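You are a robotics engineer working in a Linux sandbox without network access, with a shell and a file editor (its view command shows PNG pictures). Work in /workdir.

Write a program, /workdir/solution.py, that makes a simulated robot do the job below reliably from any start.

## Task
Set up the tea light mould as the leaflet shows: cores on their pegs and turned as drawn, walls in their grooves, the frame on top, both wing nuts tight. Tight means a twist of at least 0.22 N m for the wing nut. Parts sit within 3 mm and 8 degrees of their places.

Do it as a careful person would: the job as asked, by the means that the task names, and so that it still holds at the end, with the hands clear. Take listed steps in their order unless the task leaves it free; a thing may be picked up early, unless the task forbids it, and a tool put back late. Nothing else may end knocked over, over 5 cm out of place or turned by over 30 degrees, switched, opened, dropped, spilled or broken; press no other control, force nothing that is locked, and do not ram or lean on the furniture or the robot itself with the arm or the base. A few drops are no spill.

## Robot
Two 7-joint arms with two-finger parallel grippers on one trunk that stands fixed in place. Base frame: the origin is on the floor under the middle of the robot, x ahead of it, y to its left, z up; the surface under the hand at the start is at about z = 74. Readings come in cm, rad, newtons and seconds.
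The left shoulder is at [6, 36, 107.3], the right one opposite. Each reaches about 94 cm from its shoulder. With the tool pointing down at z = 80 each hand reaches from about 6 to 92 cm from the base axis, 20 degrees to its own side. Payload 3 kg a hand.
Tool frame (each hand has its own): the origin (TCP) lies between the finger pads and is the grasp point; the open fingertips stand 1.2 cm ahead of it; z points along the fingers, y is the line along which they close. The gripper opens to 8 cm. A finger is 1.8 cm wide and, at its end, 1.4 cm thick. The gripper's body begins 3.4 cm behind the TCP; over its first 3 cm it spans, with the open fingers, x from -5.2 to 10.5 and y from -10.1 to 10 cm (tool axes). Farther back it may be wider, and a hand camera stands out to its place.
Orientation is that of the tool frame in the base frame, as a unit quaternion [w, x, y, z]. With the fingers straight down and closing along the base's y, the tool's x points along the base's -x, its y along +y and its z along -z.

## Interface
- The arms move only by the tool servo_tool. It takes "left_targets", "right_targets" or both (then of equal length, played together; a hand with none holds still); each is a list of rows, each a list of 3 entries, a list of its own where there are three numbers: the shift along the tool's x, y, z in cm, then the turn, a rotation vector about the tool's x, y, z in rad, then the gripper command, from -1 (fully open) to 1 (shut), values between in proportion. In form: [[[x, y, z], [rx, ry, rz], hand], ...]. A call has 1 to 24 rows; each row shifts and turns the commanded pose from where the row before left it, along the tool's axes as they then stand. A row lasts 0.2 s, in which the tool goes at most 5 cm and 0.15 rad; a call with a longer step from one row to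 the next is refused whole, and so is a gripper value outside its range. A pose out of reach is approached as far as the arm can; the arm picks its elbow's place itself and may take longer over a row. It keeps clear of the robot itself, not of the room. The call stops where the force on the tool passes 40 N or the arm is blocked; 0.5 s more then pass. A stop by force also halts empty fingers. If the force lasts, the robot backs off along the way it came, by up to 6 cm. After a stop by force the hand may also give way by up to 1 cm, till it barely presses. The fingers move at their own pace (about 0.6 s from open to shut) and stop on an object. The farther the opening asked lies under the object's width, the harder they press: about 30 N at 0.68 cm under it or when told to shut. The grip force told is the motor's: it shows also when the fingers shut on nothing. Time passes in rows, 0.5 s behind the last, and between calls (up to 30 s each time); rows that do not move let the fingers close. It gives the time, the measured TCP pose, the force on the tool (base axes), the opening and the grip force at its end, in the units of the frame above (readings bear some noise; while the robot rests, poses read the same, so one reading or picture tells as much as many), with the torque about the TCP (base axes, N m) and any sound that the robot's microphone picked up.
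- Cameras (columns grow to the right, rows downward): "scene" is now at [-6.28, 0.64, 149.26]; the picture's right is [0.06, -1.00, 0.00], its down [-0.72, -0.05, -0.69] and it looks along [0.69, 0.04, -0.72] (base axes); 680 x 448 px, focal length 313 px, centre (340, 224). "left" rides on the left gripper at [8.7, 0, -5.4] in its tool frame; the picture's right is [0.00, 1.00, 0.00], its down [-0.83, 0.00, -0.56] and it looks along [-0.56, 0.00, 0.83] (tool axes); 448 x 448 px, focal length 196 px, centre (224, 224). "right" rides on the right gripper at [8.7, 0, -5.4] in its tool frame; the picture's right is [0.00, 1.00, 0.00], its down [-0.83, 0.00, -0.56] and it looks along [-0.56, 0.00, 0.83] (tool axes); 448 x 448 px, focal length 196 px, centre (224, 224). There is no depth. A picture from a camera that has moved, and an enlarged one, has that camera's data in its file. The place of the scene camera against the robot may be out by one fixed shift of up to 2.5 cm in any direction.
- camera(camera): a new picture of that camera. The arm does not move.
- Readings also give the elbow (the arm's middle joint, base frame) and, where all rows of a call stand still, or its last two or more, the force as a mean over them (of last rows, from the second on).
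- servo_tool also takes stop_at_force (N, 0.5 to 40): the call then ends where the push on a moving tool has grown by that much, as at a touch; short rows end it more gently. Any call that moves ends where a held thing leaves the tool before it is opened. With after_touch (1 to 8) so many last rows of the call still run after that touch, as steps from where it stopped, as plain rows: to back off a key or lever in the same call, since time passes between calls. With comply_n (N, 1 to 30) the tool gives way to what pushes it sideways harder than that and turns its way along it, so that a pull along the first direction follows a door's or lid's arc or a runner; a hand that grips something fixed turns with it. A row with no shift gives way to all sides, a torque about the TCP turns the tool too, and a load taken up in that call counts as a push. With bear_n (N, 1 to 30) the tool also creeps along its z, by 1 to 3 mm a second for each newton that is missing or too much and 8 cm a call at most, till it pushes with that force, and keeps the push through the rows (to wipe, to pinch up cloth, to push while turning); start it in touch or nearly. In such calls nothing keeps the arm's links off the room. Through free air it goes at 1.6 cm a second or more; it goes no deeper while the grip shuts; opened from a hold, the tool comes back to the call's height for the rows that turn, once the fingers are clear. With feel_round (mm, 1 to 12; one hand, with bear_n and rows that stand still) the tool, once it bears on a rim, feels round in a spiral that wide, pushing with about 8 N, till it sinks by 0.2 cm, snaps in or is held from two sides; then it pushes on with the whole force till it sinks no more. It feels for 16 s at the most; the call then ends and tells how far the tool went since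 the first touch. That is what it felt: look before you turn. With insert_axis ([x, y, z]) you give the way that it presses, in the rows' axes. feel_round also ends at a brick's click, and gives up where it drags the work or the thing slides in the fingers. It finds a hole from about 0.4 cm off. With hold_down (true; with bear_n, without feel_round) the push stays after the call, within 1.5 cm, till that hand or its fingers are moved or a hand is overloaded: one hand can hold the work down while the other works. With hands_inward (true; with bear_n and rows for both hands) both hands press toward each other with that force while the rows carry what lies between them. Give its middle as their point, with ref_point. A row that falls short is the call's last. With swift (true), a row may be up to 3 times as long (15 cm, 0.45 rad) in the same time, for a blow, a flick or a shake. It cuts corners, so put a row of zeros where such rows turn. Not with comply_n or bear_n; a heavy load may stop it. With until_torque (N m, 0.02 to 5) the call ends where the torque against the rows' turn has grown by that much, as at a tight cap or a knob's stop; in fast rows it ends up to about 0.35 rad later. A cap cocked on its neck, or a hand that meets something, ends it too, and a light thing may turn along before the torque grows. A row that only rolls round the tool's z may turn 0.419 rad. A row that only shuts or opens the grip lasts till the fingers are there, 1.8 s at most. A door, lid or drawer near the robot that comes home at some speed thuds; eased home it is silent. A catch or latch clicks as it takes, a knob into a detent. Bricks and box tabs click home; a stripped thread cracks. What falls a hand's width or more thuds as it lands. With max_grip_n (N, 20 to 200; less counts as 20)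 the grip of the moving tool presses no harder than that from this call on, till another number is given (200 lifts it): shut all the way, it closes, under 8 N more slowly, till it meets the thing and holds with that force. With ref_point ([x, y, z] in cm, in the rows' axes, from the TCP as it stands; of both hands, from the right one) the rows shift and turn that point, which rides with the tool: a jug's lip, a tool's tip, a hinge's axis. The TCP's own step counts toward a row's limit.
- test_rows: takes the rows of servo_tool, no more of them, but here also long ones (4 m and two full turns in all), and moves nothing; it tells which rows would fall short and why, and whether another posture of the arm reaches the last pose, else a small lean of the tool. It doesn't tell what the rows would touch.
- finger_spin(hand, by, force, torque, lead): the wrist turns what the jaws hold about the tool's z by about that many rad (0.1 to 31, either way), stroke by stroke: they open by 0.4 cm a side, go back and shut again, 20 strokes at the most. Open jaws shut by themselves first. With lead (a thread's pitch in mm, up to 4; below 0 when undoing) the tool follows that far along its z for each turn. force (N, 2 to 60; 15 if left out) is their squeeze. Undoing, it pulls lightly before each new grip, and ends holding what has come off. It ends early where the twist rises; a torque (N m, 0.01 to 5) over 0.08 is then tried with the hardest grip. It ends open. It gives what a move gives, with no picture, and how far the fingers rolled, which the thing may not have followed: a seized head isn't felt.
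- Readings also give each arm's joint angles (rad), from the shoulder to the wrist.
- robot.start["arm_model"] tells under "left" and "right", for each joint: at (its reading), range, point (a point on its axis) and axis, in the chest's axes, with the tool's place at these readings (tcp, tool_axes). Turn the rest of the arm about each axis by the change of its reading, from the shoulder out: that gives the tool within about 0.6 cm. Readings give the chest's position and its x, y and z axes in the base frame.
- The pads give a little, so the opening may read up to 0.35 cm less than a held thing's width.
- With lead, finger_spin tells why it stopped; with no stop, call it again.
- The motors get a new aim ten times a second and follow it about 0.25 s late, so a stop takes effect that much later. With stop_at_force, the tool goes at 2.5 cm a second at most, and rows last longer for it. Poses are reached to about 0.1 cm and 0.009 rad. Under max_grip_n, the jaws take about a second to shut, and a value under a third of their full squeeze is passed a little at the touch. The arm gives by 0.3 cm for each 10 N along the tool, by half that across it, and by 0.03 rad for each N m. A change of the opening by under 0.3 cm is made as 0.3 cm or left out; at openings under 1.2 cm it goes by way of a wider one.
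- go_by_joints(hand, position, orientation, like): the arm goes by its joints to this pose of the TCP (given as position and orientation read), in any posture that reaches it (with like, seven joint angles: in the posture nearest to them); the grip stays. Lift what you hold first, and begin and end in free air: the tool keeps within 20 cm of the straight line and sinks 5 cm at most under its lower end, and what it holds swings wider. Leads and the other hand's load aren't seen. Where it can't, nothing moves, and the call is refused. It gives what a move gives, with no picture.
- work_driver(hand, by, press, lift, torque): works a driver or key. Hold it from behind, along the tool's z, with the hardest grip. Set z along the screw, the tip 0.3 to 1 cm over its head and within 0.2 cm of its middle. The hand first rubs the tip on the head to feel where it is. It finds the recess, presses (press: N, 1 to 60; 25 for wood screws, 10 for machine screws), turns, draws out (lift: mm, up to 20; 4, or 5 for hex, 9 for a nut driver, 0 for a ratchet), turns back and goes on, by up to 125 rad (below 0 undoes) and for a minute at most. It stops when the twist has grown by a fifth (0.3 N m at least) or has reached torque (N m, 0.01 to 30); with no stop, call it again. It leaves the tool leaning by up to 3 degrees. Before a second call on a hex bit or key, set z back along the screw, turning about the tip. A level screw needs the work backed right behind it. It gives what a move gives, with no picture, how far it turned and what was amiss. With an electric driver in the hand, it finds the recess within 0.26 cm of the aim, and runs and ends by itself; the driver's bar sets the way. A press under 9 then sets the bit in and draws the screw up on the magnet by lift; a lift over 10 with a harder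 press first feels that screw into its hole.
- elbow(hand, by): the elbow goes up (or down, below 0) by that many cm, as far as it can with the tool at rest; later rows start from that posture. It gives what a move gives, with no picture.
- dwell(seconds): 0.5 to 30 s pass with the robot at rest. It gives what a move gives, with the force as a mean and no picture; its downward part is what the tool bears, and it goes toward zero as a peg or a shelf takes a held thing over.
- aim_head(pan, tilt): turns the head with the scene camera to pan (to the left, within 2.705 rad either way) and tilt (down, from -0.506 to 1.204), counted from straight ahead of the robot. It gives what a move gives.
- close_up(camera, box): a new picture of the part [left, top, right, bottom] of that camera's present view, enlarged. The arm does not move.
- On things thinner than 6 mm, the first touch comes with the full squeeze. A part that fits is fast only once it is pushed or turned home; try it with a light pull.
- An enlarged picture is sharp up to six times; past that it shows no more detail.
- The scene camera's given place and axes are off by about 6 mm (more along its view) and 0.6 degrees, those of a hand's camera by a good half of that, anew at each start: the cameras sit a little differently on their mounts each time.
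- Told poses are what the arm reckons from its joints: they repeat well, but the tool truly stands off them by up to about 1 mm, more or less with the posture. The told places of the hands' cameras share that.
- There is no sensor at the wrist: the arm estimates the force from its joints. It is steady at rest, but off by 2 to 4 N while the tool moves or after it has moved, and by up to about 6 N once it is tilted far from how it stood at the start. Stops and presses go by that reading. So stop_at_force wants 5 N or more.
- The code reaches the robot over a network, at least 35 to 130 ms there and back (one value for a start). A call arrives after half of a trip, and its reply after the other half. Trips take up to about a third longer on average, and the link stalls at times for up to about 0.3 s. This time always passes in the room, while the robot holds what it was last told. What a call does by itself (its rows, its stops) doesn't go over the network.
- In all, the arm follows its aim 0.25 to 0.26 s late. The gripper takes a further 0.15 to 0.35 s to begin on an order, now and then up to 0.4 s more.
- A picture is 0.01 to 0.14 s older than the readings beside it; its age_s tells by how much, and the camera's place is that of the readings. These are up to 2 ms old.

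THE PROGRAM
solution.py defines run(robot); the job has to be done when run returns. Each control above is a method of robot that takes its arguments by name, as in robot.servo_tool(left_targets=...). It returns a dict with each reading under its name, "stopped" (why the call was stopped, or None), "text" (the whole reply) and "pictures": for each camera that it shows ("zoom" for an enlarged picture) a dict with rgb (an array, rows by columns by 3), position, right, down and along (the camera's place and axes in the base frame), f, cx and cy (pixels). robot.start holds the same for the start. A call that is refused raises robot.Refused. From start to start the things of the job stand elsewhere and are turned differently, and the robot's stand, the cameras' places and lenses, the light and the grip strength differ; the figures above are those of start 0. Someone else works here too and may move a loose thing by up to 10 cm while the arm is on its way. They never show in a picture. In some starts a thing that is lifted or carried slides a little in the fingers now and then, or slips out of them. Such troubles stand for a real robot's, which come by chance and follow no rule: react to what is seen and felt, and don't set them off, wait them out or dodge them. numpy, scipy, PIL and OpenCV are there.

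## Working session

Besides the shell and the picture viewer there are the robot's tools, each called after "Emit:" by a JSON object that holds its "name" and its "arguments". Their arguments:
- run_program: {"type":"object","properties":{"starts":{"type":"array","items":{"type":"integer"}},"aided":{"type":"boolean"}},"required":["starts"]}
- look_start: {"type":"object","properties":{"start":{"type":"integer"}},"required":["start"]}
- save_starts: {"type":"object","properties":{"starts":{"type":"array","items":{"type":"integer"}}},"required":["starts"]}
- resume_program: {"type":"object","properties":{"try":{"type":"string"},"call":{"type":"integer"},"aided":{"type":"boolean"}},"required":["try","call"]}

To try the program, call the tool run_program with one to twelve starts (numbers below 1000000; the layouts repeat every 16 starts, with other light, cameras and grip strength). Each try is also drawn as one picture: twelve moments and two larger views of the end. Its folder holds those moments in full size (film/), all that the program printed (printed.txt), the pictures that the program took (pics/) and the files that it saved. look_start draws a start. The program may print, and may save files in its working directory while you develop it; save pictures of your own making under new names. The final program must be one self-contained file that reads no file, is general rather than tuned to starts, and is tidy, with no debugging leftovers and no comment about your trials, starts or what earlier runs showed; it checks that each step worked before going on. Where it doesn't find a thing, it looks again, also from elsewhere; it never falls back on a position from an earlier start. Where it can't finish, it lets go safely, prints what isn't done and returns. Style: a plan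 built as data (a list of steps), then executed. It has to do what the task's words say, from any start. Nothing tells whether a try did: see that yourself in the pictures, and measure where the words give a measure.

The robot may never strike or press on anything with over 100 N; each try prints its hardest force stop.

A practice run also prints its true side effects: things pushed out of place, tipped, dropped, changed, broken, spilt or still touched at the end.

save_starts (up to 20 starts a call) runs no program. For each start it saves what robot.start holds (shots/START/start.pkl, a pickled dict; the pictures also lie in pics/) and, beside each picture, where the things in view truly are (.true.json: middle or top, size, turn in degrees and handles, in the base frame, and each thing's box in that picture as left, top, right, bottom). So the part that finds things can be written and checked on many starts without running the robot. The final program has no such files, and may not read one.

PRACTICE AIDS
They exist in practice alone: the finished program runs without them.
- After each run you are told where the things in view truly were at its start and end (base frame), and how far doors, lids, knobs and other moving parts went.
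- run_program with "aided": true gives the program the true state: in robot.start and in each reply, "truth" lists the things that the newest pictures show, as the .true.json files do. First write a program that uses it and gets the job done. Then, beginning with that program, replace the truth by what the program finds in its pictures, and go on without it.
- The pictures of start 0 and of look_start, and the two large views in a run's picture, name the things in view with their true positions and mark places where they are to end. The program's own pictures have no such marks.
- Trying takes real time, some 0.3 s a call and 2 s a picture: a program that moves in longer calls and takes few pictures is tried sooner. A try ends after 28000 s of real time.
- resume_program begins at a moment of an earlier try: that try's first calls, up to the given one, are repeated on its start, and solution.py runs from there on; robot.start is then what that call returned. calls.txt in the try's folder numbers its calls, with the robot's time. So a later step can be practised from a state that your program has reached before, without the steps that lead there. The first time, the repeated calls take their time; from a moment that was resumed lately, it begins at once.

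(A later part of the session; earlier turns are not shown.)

Emit:
{"name": "run_program", "arguments": {"starts": [308,314,315,316,304,305,307,310,319,306,311,313], "aided": false}}

```text
start 308: the program ran to its end; ended at 1615 s after 993 calls; force stops 0; side effects: none; picture: runs/043_start308/film.png
truly, at the start (base frame, cm): mould base middle [60.3, 8.6, 78.8], turned -88.0 degrees; star core middle [69.2, -29.4, 76.1], turned 158.0 degrees; heart core middle [76.4, 16.1, 76.1], turned -68.0 degrees; hexagon core middle [41.5, -7.2, 75.3], turned 91.0 degrees; grooved wall middle [67.3, 27.6, 77.0], turned 173.0 degrees; grooved wall middle [47.0, -27.5, 77.0], turned -92.0 degrees; cross wall middle [55.2, 34.0, 76.8], turned -16.0 degrees; cross wall middle [68.7, 18.5, 76.8], turned -143.0 degrees; cross wall middle [80.0, -15.0, 76.5], turned -114.0 degrees; cross wall middle [58.9, -17.2, 76.8], turned -170.0 degrees; clamp frame middle [48.5, 8.2, 75.3], turned -88.0 degrees; wing nut middle [68.3, 9.8, 75.5], turned 58.0 degrees; wing nut middle [63.3, -14.5, 75.5], turned 4.0 degrees; work board middle [60.3, 8.6, 74.4], turned -88.0 degrees
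truly, at the end (base frame, cm): mould base middle [60.0, 8.9, 78.8], turned -89.0 degrees; star core middle [60.1, 14.9, 77.7], turned -89.0 degrees; heart core middle [60.0, 8.8, 77.7], turned -89.0 degrees; hexagon core middle [60.2, 2.9, 77.7], turned -88.0 degrees; grooved wall middle [63.2, 8.9, 78.1], turned 91.0 degrees; grooved wall middle [56.9, 8.8, 78.1], turned -89.0 degrees; cross wall middle [60.1, 5.9, 78.4], turned 91.0 degrees; cross wall middle [60.0, 11.9, 78.4], turned -89.0 degrees; cross wall middle [59.9, 17.9, 78.4], turned -89.0 degrees; cross wall middle [60.2, -0.1, 78.4], turned -89.0 degrees; clamp frame middle [60.1, 8.9, 80.9], turned -89.0 degrees; wing nut middle [59.8, 20.8, 82.4], turned -20.0 degrees; wing nut middle [60.3, -3.0, 82.4], turned -23.0 degrees
Trouble: the fingers met something above the wing nut.
Trouble: the cross wall slipped out of the fingers.
Trouble: the wing nut is not where it was.
The mould is set up.

start 314: the program ran to its end; ended at 1427 s after 876 calls; force stops 0; side effects: none; picture: runs/043_start314/film.png
truly, at the start (base frame, cm): mould base middle [65.8, 17.2, 78.8], turned 113.0 degrees; star core middle [51.5, -6.7, 76.1], turned 166.0 degrees; heart core middle [42.6, 38.5, 76.1], turned 46.0 degrees; hexagon core middle [57.4, -17.9, 76.1], turned 85.0 degrees; grooved wall middle [57.2, 42.8, 77.0], turned 4.0 degrees; grooved wall middle [71.0, -24.0, 77.0], turned -120.0 degrees; cross wall middle [50.3, 50.0, 76.8], turned 124.0 degrees; cross wall middle [58.7, 49.4, 76.8], turned -146.0 degrees; cross wall middle [65.5, -3.4, 76.8], turned 178.0 degrees; cross wall middle [40.0, -19.5, 76.0], turned -10.0 degrees; clamp frame middle [43.6, 13.3, 75.3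], turned -99.0 degrees; wing nut middle [42.0, 43.5, 75.5], turned -167.0 degrees; wing nut middle [58.0, -24.3, 75.5], turned 41.0 degrees; work board middle [57.3, 11.3, 74.4], turned -86.0 degrees
truly, at the end (base frame, cm): mould base middle [65.6, 17.5, 78.8], turned 113.0 degrees; star core middle [67.8, 11.9, 77.7], turned 113.0 degrees; heart core middle [65.6, 17.5, 77.7], turned 113.0 degrees; hexagon core middle [63.3, 23.0, 77.7], turned 112.0 degrees; grooved wall middle [62.7, 16.3, 78.1], turned -67.0 degrees; grooved wall middle [68.5, 18.7, 78.1], turned 113.0 degrees; cross wall middle [69.1, 9.1, 78.4], turned -68.0 degrees; cross wall middle [64.5, 20.2, 78.4], turned -68.0 degrees; cross wall middle [66.8, 14.7, 78.4], turned 112.0 degrees; cross wall middle [62.2, 25.8, 78.4], turned 112.0 degrees; clamp frame middle [65.6, 17.5, 80.9], turned -67.0 degrees; wing nut middle [61.0, 28.5, 82.4], turned -82.0 degrees; wing nut middle [70.2, 6.5, 82.4], turned -86.0 degrees
The mould is set up.

start 315: the program ran to its end; ended at 1530 s after 1010 calls; force stops 0; side effects: none; picture: runs/043_start315/film.png
truly, at the start (base frame, cm): mould base middle [69.0, -0.2, 78.8], turned -83.0 degrees; star core middle [54.8, -23.4, 76.1], turned -22.0 degrees; heart core middle [64.9, 22.8, 76.1], turned -108.0 degrees; hexagon core middle [79.4, -10.1, 76.1], turned 120.0 degrees; grooved wall middle [72.3, 36.8, 77.0], turned -43.0 degrees; grooved wall middle [64.2, -29.1, 77.0], turned -118.0 degrees; cross wall middle [51.6, 16.0, 76.8], turned -124.0 degrees; cross wall middle [77.8, 14.3, 76.8], turned -14.0 degrees; cross wall middle [81.8, 4.4, 76.8], turned 13.0 degrees; cross wall middle [84.5, -20.1,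 76.8], turned -144.0 degrees; clamp frame middle [56.4, -3.1, 75.3], turned -88.0 degrees; wing nut middle [48.5, 22.4, 74.6], turned -173.0 degrees; wing nut middle [74.0, -33.5, 75.5], turned 154.0 degrees; work board middle [68.1, -2.8, 74.4], turned -88.0 degrees
truly, at the end (base frame, cm): mould base middle [68.9, -0.2, 78.8], turned -83.0 degrees; star core middle [68.4, 5.8, 77.7], turned -83.0 degrees; heart core middle [68.9, -0.2, 77.7], turned -83.0 degrees; hexagon core middle [69.7, -6.2, 77.7], turned 97.0 degrees; grooved wall middle [65.8, -0.5, 78.1], turned -83.0 degrees; grooved wall middle [72.0, 0.2, 78.1], turned 97.0 degrees; cross wall middle [69.3, -3.2, 78.4], turned -84.0 degrees; cross wall middle [68.6, 2.8, 78.4], turned -84.0 degrees; cross wall middle [70.0, -9.1, 78.4], turned 97.0 degrees; cross wall middle [67.9, 8.8, 78.4], turned -84.0 degrees; clamp frame middle [68.9, -0.1, 80.9], turned -83.0 degrees; wing nut middle [47.9, 21.3, 74.6], turned 152.0 degrees; wing nut middle [67.5, 11.6, 83.0], turned 126.0 degrees
Trouble: the wing nut cannot be taken as it lies.
Trouble: the wing nut cannot be taken as it lies.
Trouble: the wing nut cannot be taken as it lies.
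Trouble: the wing nut cannot be taken as it lies.
Trouble: the wing nut cannot be taken as it lies.
Trouble: the wing nut cannot be taken as it lies.
Trouble: the wing nut cannot be taken as it lies.
Trouble: the wing nut cannot be taken as it lies.
Trouble: the wing nut cannot be taken as it lies.
Trouble: the wing nut cannot be taken as it lies.
Trouble: the wing nut cannot be taken as it lies.
Not done: second wing nut on its stud; both wing nuts tight.

start 316: the program ran to its end; ended at 1427 s after 913 calls; force stops 0; side effects: none; picture: runs/043_start316/film.png
truly, at the start (base frame, cm): mould base middle [51.8, 10.8, 78.8], turned -86.0 degrees; star core middle [38.6, -13.1, 76.1], turned 5.0 degrees; heart core middle [49.0, 28.3, 76.1], turned 118.0 degrees; hexagon core middle [52.8, -31.3, 75.9], turned 43.0 degrees; grooved wall middle [44.5, 42.2, 77.0], turned -177.0 degrees; grooved wall middle [59.5, -9.7, 77.0], turned 17.0 degrees; cross wall middle [61.2, 37.1, 76.8], turned -46.0 degrees; cross wall middle [61.1, 52.0, 76.8], turned 132.0 degrees; cross wall middle [67.6, 10.2, 76.8], turned 160.0 degrees; cross wall middle [62.2, 2.7, 76.8], turned 63.0 degrees; clamp frame middle [40.0, 10.1, 75.3], turned -86.0 degrees; wing nut middle [35.0, 36.4, 75.5], turned 34.0 degrees; wing nut middle [63.5, -16.0, 75.5], turned -133.0 degrees; mould leaflet middle [87.2, 18.0, 87.3], turned -86.0 degrees; work board middle [51.8, 10.8, 74.4], turned -86.0 degrees
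truly, at the end (base frame, cm): mould base middle [51.6, 10.8, 78.8], turned -87.0 degrees; star core middle [51.4, 16.8, 77.7], turned -87.0 degrees; heart core middle [51.7, 10.8, 77.7], turned -86.0 degrees; hexagon core middle [52.0, 4.8, 77.7], turned 93.0 degrees; grooved wall middle [48.5, 10.6, 78.1], turned -87.0 degrees; grooved wall middle [54.7, 11.0, 78.1], turned 93.0 degrees; cross wall middle [51.1, 19.8, 78.4], turned 94.0 degrees; cross wall middle [52.2, 1.8, 78.4], turned 94.0 degrees; cross wall middle [51.9, 7.8, 78.4], turned -87.0 degrees; cross wall middle [51.5, 13.8, 78.4], turned -87.0 degrees; clamp frame middle [51.6, 10.8, 80.9], turned -87.0 degrees; wing nut middle [52.3, -1.0, 82.4], turned -23.0 degrees; wing nut middle [50.9, 22.7, 82.4], turned -104.0 degrees
The mould is set up.

start 304: the program ran to its end; ended at 1371 s after 881 calls; force stops 0; side effects: none; picture: runs/043_start304/film.png
truly, at the start (base frame, cm): mould base middle [76.6, 14.8, 78.8], turned -89.0 degrees; star core middle [56.2, -14.4, 76.1], turned -103.0 degrees; heart core middle [65.1, 6.3, 76.1], turned 27.0 degrees; hexagon core middle [47.6, -16.0, 76.1], turned -161.0 degrees; grooved wall middle [72.4, 41.7, 77.0], turned 21.0 degrees; grooved wall middle [72.8, -30.7, 77.0], turned -60.0 degrees; cross wall middle [51.8, 5.0, 76.8], turned -179.0 degrees; cross wall middle [51.0, 45.6, 76.8], turned 55.0 degrees; cross wall middle [68.8, -0.5, 76.8], turned 19.0 degrees; cross wall middle [71.7, -6.7, 76.8], turned -91.0 degrees; clamp frame middle [55.7, 16.1, 75.3], turned -5.0 degrees; wing nut middle [45.7, 35.8, 75.5], turned -167.0 degrees; wing nut middle [60.6, -20.1, 75.5], turned 19.0 degrees; work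 board middle [63.3, 10.0, 74.4], turned -89.0 degrees
truly, at the end (base frame, cm): mould base middle [76.6, 14.9, 78.8], turned -90.0 degrees; star core middle [76.8, 20.8, 77.7], turned -90.0 degrees; heart core middle [76.6, 14.8, 77.7], turned -90.0 degrees; hexagon core middle [76.5, 8.8, 77.7], turned 90.0 degrees; grooved wall middle [79.7, 14.8, 78.1], turned 90.0 degrees; grooved wall middle [73.5, 14.9, 78.1], turned -90.0 degrees; cross wall middle [76.6, 11.9, 78.4], turned 89.0 degrees; cross wall middle [76.6, 23.9, 78.4], turned 89.0 degrees; cross wall middle [76.5, 5.8, 78.4], turned -91.0 degrees; cross wall middle [76.6, 17.9, 78.4], turned -91.0 degrees; clamp frame middle [76.6, 14.8, 80.9], turned 90.0 degrees; wing nut middle [76.7, 26.8, 82.4], turned -126.0 degrees; wing nut middle [76.5, 3.0, 82.4], turned 143.0 degrees
The mould is set up.

start 305: the program ran to its end; ended at 1610 s after 961 calls; force stops 0; side effects: none; picture: runs/043_start305/film.png
truly, at the start (base frame, cm): mould base middle [51.2, 9.8, 78.8], turned -90.0 degrees; star core middle [60.6, 5.6, 76.1], turned -142.0 degrees; heart core middle [53.3, 38.5, 76.1], turned 87.0 degrees; hexagon core middle [54.2, -33.3, 75.3], turned -141.0 degrees; grooved wall middle [38.7, 44.6, 77.0], turned -54.0 degrees; grooved wall middle [39.9, -24.5, 77.0], turned 148.0 degrees; cross wall middle [59.3, 27.3, 76.8], turned 150.0 degrees; cross wall middle [33.1, 31.4, 76.6], turned -69.0 degrees; cross wall middle [56.0, -12.8, 76.8], turned -36.0 degrees; cross wall middle [43.8, -11.6, 76.8], turned -162.0 degrees; clamp frame middle [39.4, 9.8, 75.3], turned -90.0 degrees; wing nut middle [49.1, 50.0, 75.5], turned -31.0 degrees; wing nut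 middle [67.4, 1.8, 75.5], turned 110.0 degrees; work board middle [51.2, 9.8, 74.4], turned -90.0 degrees; mould leaflet middle [84.7, 6.1, 87.3], turned -96.0 degrees
truly, at the end (base frame, cm): mould base middle [51.1, 9.9, 78.8], turned -90.0 degrees; star core middle [51.2, 15.9, 77.7], turned -90.0 degrees; heart core middle [51.1, 9.9, 77.7], turned -91.0 degrees; hexagon core middle [51.0, 3.9, 77.7], turned 90.0 degrees; grooved wall middle [54.2, 9.9, 78.1], turned 90.0 degrees; grooved wall middle [47.9, 9.9, 78.1], turned -90.0 degrees; cross wall middle [51.1, 12.9, 78.4], turned 90.0 degrees; cross wall middle [51.0, 0.9, 78.4], turned 90.0 degrees; cross wall middle [51.0, 6.9, 78.4], turned 90.0 degrees; cross wall middle [51.1, 18.9, 78.4], turned 90.0 degrees; clamp frame middle [51.0, 9.9, 80.9], turned -90.0 degrees; wing nut middle [51.0, -2.0, 82.4], turned -176.0 degrees; wing nut middle [51.1, 21.8, 82.4], turned -42.0 degrees
Trouble: the heart core is not where it was.
Trouble: the wing nut slipped out of the fingers.
Trouble: the wing nut is not where it was.
The mould is set up.

start 307: the program ran to its end; ended at 1334 s after 870 calls; force stops 0; side effects: none; picture: runs/043_start307/film.png
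truly, at the start (base frame, cm): mould base middle [54.8, 3.0, 78.8], turned -90.0 degrees; star core middle [65.2, -0.7, 76.1], turned -21.0 degrees; heart core middle [66.1, 20.1, 76.1], turned -89.0 degrees; hexagon core middle [42.6, -21.6, 76.1], turned 159.0 degrees; grooved wall middle [49.0, 41.9, 77.0], turned 144.0 degrees; grooved wall middle [56.5, -37.1, 77.0], turned 19.0 degrees; cross wall middle [61.0, 37.6, 76.8], turned -149.0 degrees; cross wall middle [58.1, 21.5, 76.8], turned 105.0 degrees; cross wall middle [49.6, -15.2, 76.8], turned -35.0 degrees; cross wall middle [70.0, -6.1, 76.8], turned -88.0 degrees; clamp frame middle [43.0, 2.9, 75.3], turned -90.0 degrees; wing nut middle [66.0, 29.6, 75.5], turned 1.0 degrees; wing nut middle [57.9, -17.5, 75.5], turned -121.0 degrees; work board middle [54.8, 3.0, 74.4], turned -90.0 degrees; mould leaflet middle [91.9, 9.4, 87.3], turned -100.0 degrees
truly, at the end (base frame, cm): mould base middle [54.7, 3.1, 78.8], turned -90.0 degrees; star core middle [54.9, 9.1, 77.7], turned -90.0 degrees; heart core middle [54.8, 3.1, 77.7], turned -90.0 degrees; hexagon core middle [54.7, -2.9, 77.7], turned -91.0 degrees; grooved wall middle [57.9, 3.1, 78.1], turned 90.0 degrees; grooved wall middle [51.6, 3.1, 78.1], turned -90.0 degrees; cross wall middle [54.7, -5.9, 78.4], turned 89.0 degrees; cross wall middle [54.9, 12.1, 78.4], turned 90.0 degrees; cross wall middle [54.8, 6.1, 78.4], turned -91.0 degrees; cross wall middle [54.7, 0.1, 78.4], turned 89.0 degrees; clamp frame middle [54.7, 3.0, 80.9], turned -90.0 degrees; wing nut middle [54.6, -8.8, 82.4], turned -133.0 degrees; wing nut middle [54.8, 15.0, 82.4], turned -153.0 degrees
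The mould is set up.

start 310: the program ran to its end; ended at 1460 s after 890 calls; force stops 0; side effects: none; picture: runs/043_start310/film.png
truly, at the start (base frame, cm): mould base middle [48.3, 3.3, 78.8], turned -89.0 degrees; star core middle [63.9, 1.6, 76.1], turned -6.0 degrees; heart core middle [57.8, 25.8, 76.1], turned -61.0 degrees; hexagon core middle [27.3, -6.9, 75.3], turned 85.0 degrees; grooved wall middle [49.8, 34.8, 77.0], turned 1.0 degrees; grooved wall middle [55.9, -27.2, 77.0], turned 172.0 degrees; cross wall middle [46.4, 40.5, 76.8], turned 109.0 degrees; cross wall middle [34.7, 38.1, 76.8], turned -48.0 degrees; cross wall middle [38.4, -31.2, 76.8], turned -69.0 degrees; cross wall middle [28.8, -14.2, 74.5], turned 6.0 degrees; clamp frame middle [36.5, 3.1, 75.3], turned -89.0 degrees; wing nut middle [61.2, 19.5, 75.5], turned -102.0 degrees; wing nut middle [59.8, 10.7, 75.5], turned 125.0 degrees; work board middle [48.3, 3.3, 74.4], turned -89.0 degrees; mould leaflet middle [78.9, 1.9, 87.3], turned -90.0 degrees
truly, at the end (base frame, cm): mould base middle [48.3, 3.2, 78.8], turned -90.0 degrees; star core middle [48.4, 9.2, 77.7], turned -90.0 degrees; heart core middle [48.3, 3.2, 77.7], turned -90.0 degrees; hexagon core middle [48.3, -2.8, 77.7], turned 90.0 degrees; grooved wall middle [45.2, 3.2, 78.1], turned -90.0 degrees; grooved wall middle [51.4, 3.3, 78.1], turned 90.0 degrees; cross wall middle [48.3, 6.2, 78.4], turned 91.0 degrees; cross wall middle [48.3, 12.3, 78.4], turned 91.0 degrees; cross wall middle [48.3, 0.3, 78.4], turned -89.0 degrees; cross wall middle [48.3, -5.8, 78.4], turned 90.0 degrees; clamp frame middle [48.3, 3.2, 80.9], turned -90.0 degrees; wing nut middle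 [48.3, 15.1, 82.4], turned -151.0 degrees; wing nut middle [48.3, -8.7, 82.4], turned -87.0 degrees
The mould is set up.

start 319: the program ran to its end; ended at 1824 s after 1157 calls; force stops 0; side effects: none; picture: runs/043_start319/film.png
truly, at the start (base frame, cm): mould base middle [61.6, 4.3, 78.8], turned -92.0 degrees; star core middle [44.5, -26.1, 76.1], turned 20.0 degrees; heart core middle [62.9, 43.0, 76.1], turned 148.0 degrees; hexagon core middle [57.1, -19.5, 76.1], turned -65.0 degrees; grooved wall middle [71.2, 30.0, 77.0], turned -165.0 degrees; grooved wall middle [62.8, -35.7, 77.0], turned 103.0 degrees; cross wall middle [71.5, 2.5, 76.8], turned -177.0 degrees; cross wall middle [78.0, 0.5, 76.8], turned -8.0 degrees; cross wall middle [74.0, -6.8, 76.8], turned -120.0 degrees; cross wall middle [73.3, -30.0, 76.8], turned 37.0 degrees; clamp frame middle [49.8, 4.7, 75.3], turned -92.0 degrees; wing nut middle [54.1, 27.9, 75.5], turned 53.0 degrees; wing nut middle [79.1, -15.8, 74.7], turned 157.0 degrees; work board middle [61.6, 4.3, 74.4], turned -92.0 degrees; mould leaflet middle [94.3, 7.9, 87.3], turned -93.0 degrees
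truly, at the end (base frame, cm): mould base middle [61.6, 4.0, 78.8], turned -93.0 degrees; star core middle [62.1, 10.0, 77.7], turned -93.0 degrees; heart core middle [61.7, 4.0, 77.7], turned -93.0 degrees; hexagon core middle [61.4, -2.0, 77.7], turned 87.0 degrees; grooved wall middle [64.7, 3.9, 78.1], turned 87.0 degrees; grooved wall middle [58.5, 4.2, 78.1], turned -92.0 degrees; cross wall middle [61.5, 1.0, 78.4], turned 87.0 degrees; cross wall middle [61.3, -5.0, 78.4], turned -93.0 degrees; cross wall middle [61.8, 7.0, 78.4], turned -93.0 degrees; cross wall middle [62.1, 13.0, 78.4], turned 87.0 degrees; clamp frame middle [61.6, 4.0, 80.9], turned -93.0 degrees; wing nut middle [62.2, 15.9, 82.4], turned 54.0 degrees; wing nut middle [61.1, -7.9, 82.4], turned -54.0 degrees
Trouble: the hexagon core slipped out of the fingers.
Trouble: the grooved wall is not in its place.
Trouble: the cross wall slipped out of the fingers.
Trouble: the wing nut slipped out of the fingers.
The mould is set up.

start 306: the program ran to its end; ended at 1560 s after 992 calls; force stops 0; side effects: none; picture: runs/043_start306/film.png
truly, at the start (base frame, cm): mould base middle [51.6, 0.8, 78.8], turned -89.0 degrees; star core middle [38.9, -34.3, 76.1], turned 137.0 degrees; heart core middle [56.4, 40.6, 76.1], turned 89.0 degrees; hexagon core middle [45.3, -36.9, 76.1], turned 8.0 degrees; grooved wall middle [64.5, 15.3, 77.0], turned -55.0 degrees; grooved wall middle [59.0, -40.1, 77.0], turned 105.0 degrees; cross wall middle [30.8, 20.8, 74.5], turned -157.0 degrees; cross wall middle [61.6, 35.6, 76.8], turned -150.0 degrees; cross wall middle [61.8, -20.5, 76.8], turned 144.0 degrees; cross wall middle [66.5, -10.6, 76.8], turned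 144.0 degrees; clamp frame middle [39.8, 0.6, 75.3], turned -89.0 degrees; wing nut middle [44.5, 25.0, 75.5], turned -64.0 degrees; wing nut middle [50.1, -41.8, 74.6], turned -44.0 degrees; work board middle [51.6, 0.8, 74.4], turned -89.0 degrees; mould leaflet middle [84.5, -10.5, 87.3], turned -85.0 degrees
truly, at the end (base frame, cm): mould base middle [51.6, 0.8, 78.8], turned -90.0 degrees; star core middle [51.7, 6.8, 77.7], turned -90.0 degrees; heart core middle [51.6, 0.8, 77.7], turned -90.0 degrees; hexagon core middle [51.6, -5.2, 77.7], turned -90.0 degrees; grooved wall middle [54.6, 0.8, 78.1], turned 90.0 degrees; grooved wall middle [48.4, 0.8, 78.1], turned -90.0 degrees; cross wall middle [51.5, -8.1, 78.4], turned 90.0 degrees; cross wall middle [51.6, 9.9, 78.4], turned -90.0 degrees; cross wall middle [51.5, 3.9, 78.4], turned 90.0 degrees; cross wall middle [51.6, -2.1, 78.4], turned -90.0 degrees; clamp frame middle [51.5, 0.8, 80.9], turned -90.0 degrees; wing nut middle [51.6, 12.7, 82.4], turned 124.0 degrees; wing nut middle [51.5, -11.1, 82.4], turned 150.0 degrees
The mould is set up.

start 311: the program ran to its end; ended at 1455 s after 892 calls; force stops 0; side effects: none; picture: runs/043_start311/film.png
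truly, at the start (base frame, cm): mould base middle [56.2, 4.8, 78.8], turned -92.0 degrees; star core middle [38.8, -14.7, 76.1], turned -155.0 degrees; heart core middle [64.5, 44.0, 76.1], turned 151.0 degrees; hexagon core middle [64.0, -14.1, 76.1], turned 128.0 degrees; grooved wall middle [64.3, 30.7, 77.0], turned -162.0 degrees; grooved wall middle [59.1, -25.0, 77.0], turned 15.0 degrees; cross wall middle [72.1, 4.5, 76.8], turned -120.0 degrees; cross wall middle [64.5, 21.3, 76.8], turned -6.0 degrees; cross wall middle [72.1, -11.3, 76.8], turned -64.0 degrees; cross wall middle [75.0, -4.2, 74.9], turned 179.0 degrees; clamp frame middle [44.4, 5.2, 75.3], turned -92.0 degrees; wing nut middle [72.9, 14.3, 75.5], turned -99.0 degrees; wing nut middle [42.6, -29.2, 75.5], turned -85.0 degrees; work board middle [56.2, 4.8, 74.4], turned -92.0 degrees; mould leaflet middle [91.9, 12.0, 87.3], turned -103.0 degrees
truly, at the end (base frame, cm): mould base middle [56.2, 4.9, 78.8], turned -91.0 degrees; star core middle [56.6, 10.9, 77.7], turned -92.0 degrees; heart core middle [56.3, 4.9, 77.7], turned -91.0 degrees; hexagon core middle [56.1, -1.1, 77.7], turned 89.0 degrees; grooved wall middle [59.3, 4.9, 78.1], turned 88.0 degrees; grooved wall middle [53.1, 5.0, 78.1], turned -91.0 degrees; cross wall middle [56.2, 1.9, 78.4], turned -91.0 degrees; cross wall middle [56.3, 7.9, 78.4], turned -92.0 degrees; cross wall middle [56.5, 13.9, 78.4], turned -92.0 degrees; cross wall middle [56.0, -4.0, 78.4], turned 89.0 degrees; clamp frame middle [56.2, 4.9, 80.9], turned -91.0 degrees; wing nut middle [56.5, 16.8, 82.4], turned 159.0 degrees; wing nut middle [55.9, -7.0, 82.4], turned 7.0 degrees
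Trouble: the hexagon core slipped out of the fingers.
The mould is set up.

start 313: the program ran to its end; ended at 1371 s after 882 calls; force stops 0; side effects: none; picture: runs/043_start313/film.png
truly, at the start (base frame, cm): mould base middle [60.4, 8.0, 78.8], turned 63.0 degrees; star core middle [32.1, -9.5, 75.4], turned -87.0 degrees; heart core middle [37.7, 31.3, 76.1], turned -77.0 degrees; hexagon core middle [42.8, -30.0, 76.1], turned -78.0 degrees; grooved wall middle [43.3, 38.4, 77.0], turned 1.0 degrees; grooved wall middle [55.1, -21.6, 77.0], turned -13.0 degrees; cross wall middle [62.3, 40.8, 76.8], turned 177.0 degrees; cross wall middle [58.5, 34.0, 76.8], turned -117.0 degrees; cross wall middle [56.8, -31.1, 76.8], turned 60.0 degrees; cross wall middle [67.5, -8.5, 76.8], turned -88.0 degrees; clamp frame middle [39.9, 7.4, 75.3], turned -90.0 degrees; wing nut middle [45.3, 45.5, 75.5], turned -128.0 degrees; wing nut middle [48.0, -12.6, 75.5], turned -108.0 degrees; work board middle [51.7, 7.3, 74.4], turned -90.0 degrees; mould leaflet middle [83.8, 16.3, 87.3], turned -92.0 degrees
truly, at the end (base frame, cm): mould base middle [60.5, 8.1, 78.8], turned 63.0 degrees; star core middle [57.6, 2.8, 77.7], turned 63.0 degrees; heart core middle [60.5, 8.1, 77.7], turned 63.0 degrees; hexagon core middle [63.3, 13.4, 77.7], turned 63.0 degrees; grooved wall middle [63.3, 6.7, 78.1], turned 63.0 degrees; grooved wall middle [57.7, 9.5, 78.1], turned -117.0 degrees; cross wall middle [56.4, 0.0, 78.4], turned -117.0 degrees; cross wall middle [61.9, 10.8, 78.4], turned 63.0 degrees; cross wall middle [64.7, 16.1, 78.4], turned 62.0 degrees; cross wall middle [59.1, 5.4, 78.4], turned -117.0 degrees; clamp frame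 middle [60.4, 8.1, 80.9], turned -117.0 degrees; wing nut middle [65.9, 18.7, 82.4], turned -177.0 degrees; wing nut middle [55.0, -2.5, 82.4], turned 133.0 degrees
Trouble: the cross wall slipped out of the fingers.
The mould is set up.
```

```bash
cd /workdir; sed -n '/STEP second wing/,$p' runs/043_start315/log.txt | grep -v "tr_mould\|check" | cut -c1-190 | head -24; grep -B7 -A3 "met something" runs/043_start308/log.txt | cut -c1-190; grep -B16 -A3 "not in its place" runs/043_start319/log.txt | cut -c1-150
```

```text
1299 STEP second wing nut on its stud cp 646
1309     o132_loc_wing e0.81 c0.68 [48.37 22.32 74.64] moved [-0.02 -0.02  0.  ] up [-0.    0.88 -0.48] off level 0.01
1328 STEP second wing nut on its stud cp 666
1334     o133_loc_wing e0.74 c0.72 [48.31 25.73 74.64] moved [-0.06 -0.09 -0.  ] up [ 0.    0.88 -0.48] off level 0.01
1348 STEP second wing nut on its stud cp 679
1355     o134_loc_wing e0.79 c0.81 [48.89 23.23 74.66] moved [0.58 1.   0.02] up [ 0.    0.88 -0.48] off level 0.01
1366 STEP second wing nut on its stud cp 694
1372     o135_loc_wing e0.72 c0.87 [47.88 21.22 74.64] moved [-1.01  1.5  -0.01] up [ 0.    0.88 -0.48] off level 0.00
1373 TROUBLE the wing nut cannot be taken as it lies @ bring shift nudge call 701
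1393 parts wing(47.9,21.2)
1404 STEP second wing nut on its stud cp 722
1414     o138_loc_wing e0.78 c0.74 [47.83 21.25 74.63] moved [-0.05  0.02 -0.01] up [-0.    0.88 -0.48] off level 0.02
1414 TROUBLE the wing nut cannot be taken as it lies @ bring shift nudge call 731
1433 parts wing(47.8,21.2)
1443 STEP second wing nut on its stud cp 752
1454     o141_loc_wing e0.80 c0.74 [47.84 21.24 74.64] moved [ 0.01 -0.01  0.01] up [-0.    0.88 -0.48] off level 0.01
1455 TROUBLE the wing nut cannot be taken as it lies @ bring shift nudge call 762
1476 parts wing(47.8,21.2)
1490 STEP second wing nut on its stud cp 783
1501     o144_loc_wing e0.81 c0.74 [47.83 21.27 74.63] moved [-0.    0.03 -0.01] up [-0.    0.88 -0.48] off level 0.02
1501 TROUBLE the wing nut cannot be taken as it lies @ bring shift nudge call 792
1520 parts wing(47.8,21.3)
1530 STEP second wing nut on its stud cp 815
1539     o147_loc_wing e0.86 c0.56 [47.8  21.24 74.65] moved [-0.04 -0.03  0.02] up [ 0.    0.88 -0.48] off level 0.00
 227 mount right [ 0.08 -0.24  0.13 -0.23 -0.16  0.09] base [60.11  8.68 74.82] yaw -87.88
 278 mount left [-0.15  0.24 -0.38  0.13 -0.11 -0.13] base [60.13  8.7  74.81] yaw -87.93
 399 parts star(69.1,-29.3) hear(76.5,16.6) hexa(41.3,-7.1) cros(55.1,34.2) cros(58.5,-16.4) cros(68.5,18.6) cros(79.6,-15.1) clam(48.4,8.2) groo(46.8,-27.4) groo(67.1,27.7) wing(68.2,10.0) 
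 399 STEP star core on its peg cp 72
 423     o003_loc_wing e0.79 c0.69 [68.18  9.84 75.54] moved [-0.01 -0.15  0.02] up [ 0.  1. -0.] off level 0.01
 427   move wing nut left cost 19.1 w3.68 tilt 29>34 [68.47 39.22 75.14] grasp [0.   0.84 1.28]
 434     o004_tr_wing e0.70 c0.81 [ 0.05  0.01 -0.  ] [ 0.  -0.  -0.1]
 437 TROUBLE the fingers met something above the wing nut @ bring clear_away shift pick call 84
 469 parts star(69.1,-29.3) hear(76.5,16.6) hexa(41.3,-7.1) cros(55.1,34.2) cros(68.5,18.6) cros(58.7,-17.0) cros(79.8,-14.9) clam(48.4,8.2) groo(67.1,27.7) groo(46.8,-27.4) wing(68.2,9.8) w
 469 STEP star core on its peg cp 99
 491     o006_loc_wing e0.70 c0.73 [68.14  9.84 75.55] moved [-0.09  0.    0.01] up [-0.  1.  0.] off level 0.00
 851   gap 1.13 31.9 [-0.1, 1.0, 0.4]
 854     o051_tr_grooved e0.84 c0.96 [ 0.09 -0.05 -0.06] [-0.8  0.5 -0.1]
 854   move grooved wall right cost 0.6 w1.13 tilt 0>1 home grasp [0.04 0.11 4.86]
 867     o052_tr_grooved e0.69 c0.95 [ 0.14 -0.15 -0.64] [-5.7  1.4  0.8]
 867     o053_tr_mould e0.83 c0.57 [ 0.2   0.03 -0.01] [0. 0. 0.]
 872     o054_tr_grooved e0.81 c0.97 [0.07 0.38 0.54] [ 5.4  0.2 -0.6]
 872     o055_tr_mould e0.82 c0.52 [-0.02  0.01 -0.  ] [0.  0.1 0.1]
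 883 insert 0 0 left 0.08 [-2.8, 0.6, -0.1]
 890 feel {} [ 0.01  0.03 -0.02] [-4.8, 2.2, 10.2] 553.5
 904     o056_tr_mould e0.73 c0.73 [ 0.05  0.02 -0.01] [0.  0.1 0. ]
 904     o057_tr_grooved e0.90 c0.99 [ 0.02 -0.05 -0.03] [ 0.2 -0.2  0.1]
 904   check back wall in i e0.90 [ 0.02 -0.07  0.02] 0.09  
 904     o058_tr_grooved e0.68 c0.81 [0.01 0.37 0.23] [-1.4  0.2  0.3]
 907   check front wall in  e0.68 [0.01 0.37 0.23] 0.66 BAD o059_fit_grooved.jpg
 916     o060_tr_grooved e0.79 c0.97 [-0.11 -0.13 -0.05] [-0.3  1.5  0.1]
 918   check front wall in  e0.85 [-0.03 -0.57  0.08] 0.74 BAD o061_fit_grooved.jpg
 918 TROUBLE the grooved wall is not in its place @ catch_up inspect call 364
 965 parts groo(58.7,3.7) cros(73.5,-30.1) cros(74.1,-6.9) cros(78.0,0.4) cros(71.6,2.4) clam(49.8,4.6) wing(54.1,27.8) wing(79.2,-15.8)
 985     o063_loc_grooved e0.80 c0.96 [58.62  3.69 78.43] moved [-0.06 -0.04  0.18] up [ 0.02 -0.02  1.  ] off level 1.63
 993     o064_tr_mould e0.78 c0.73 [-0.06  0.01  0.  ] [-0.  -0.   0.1]
```

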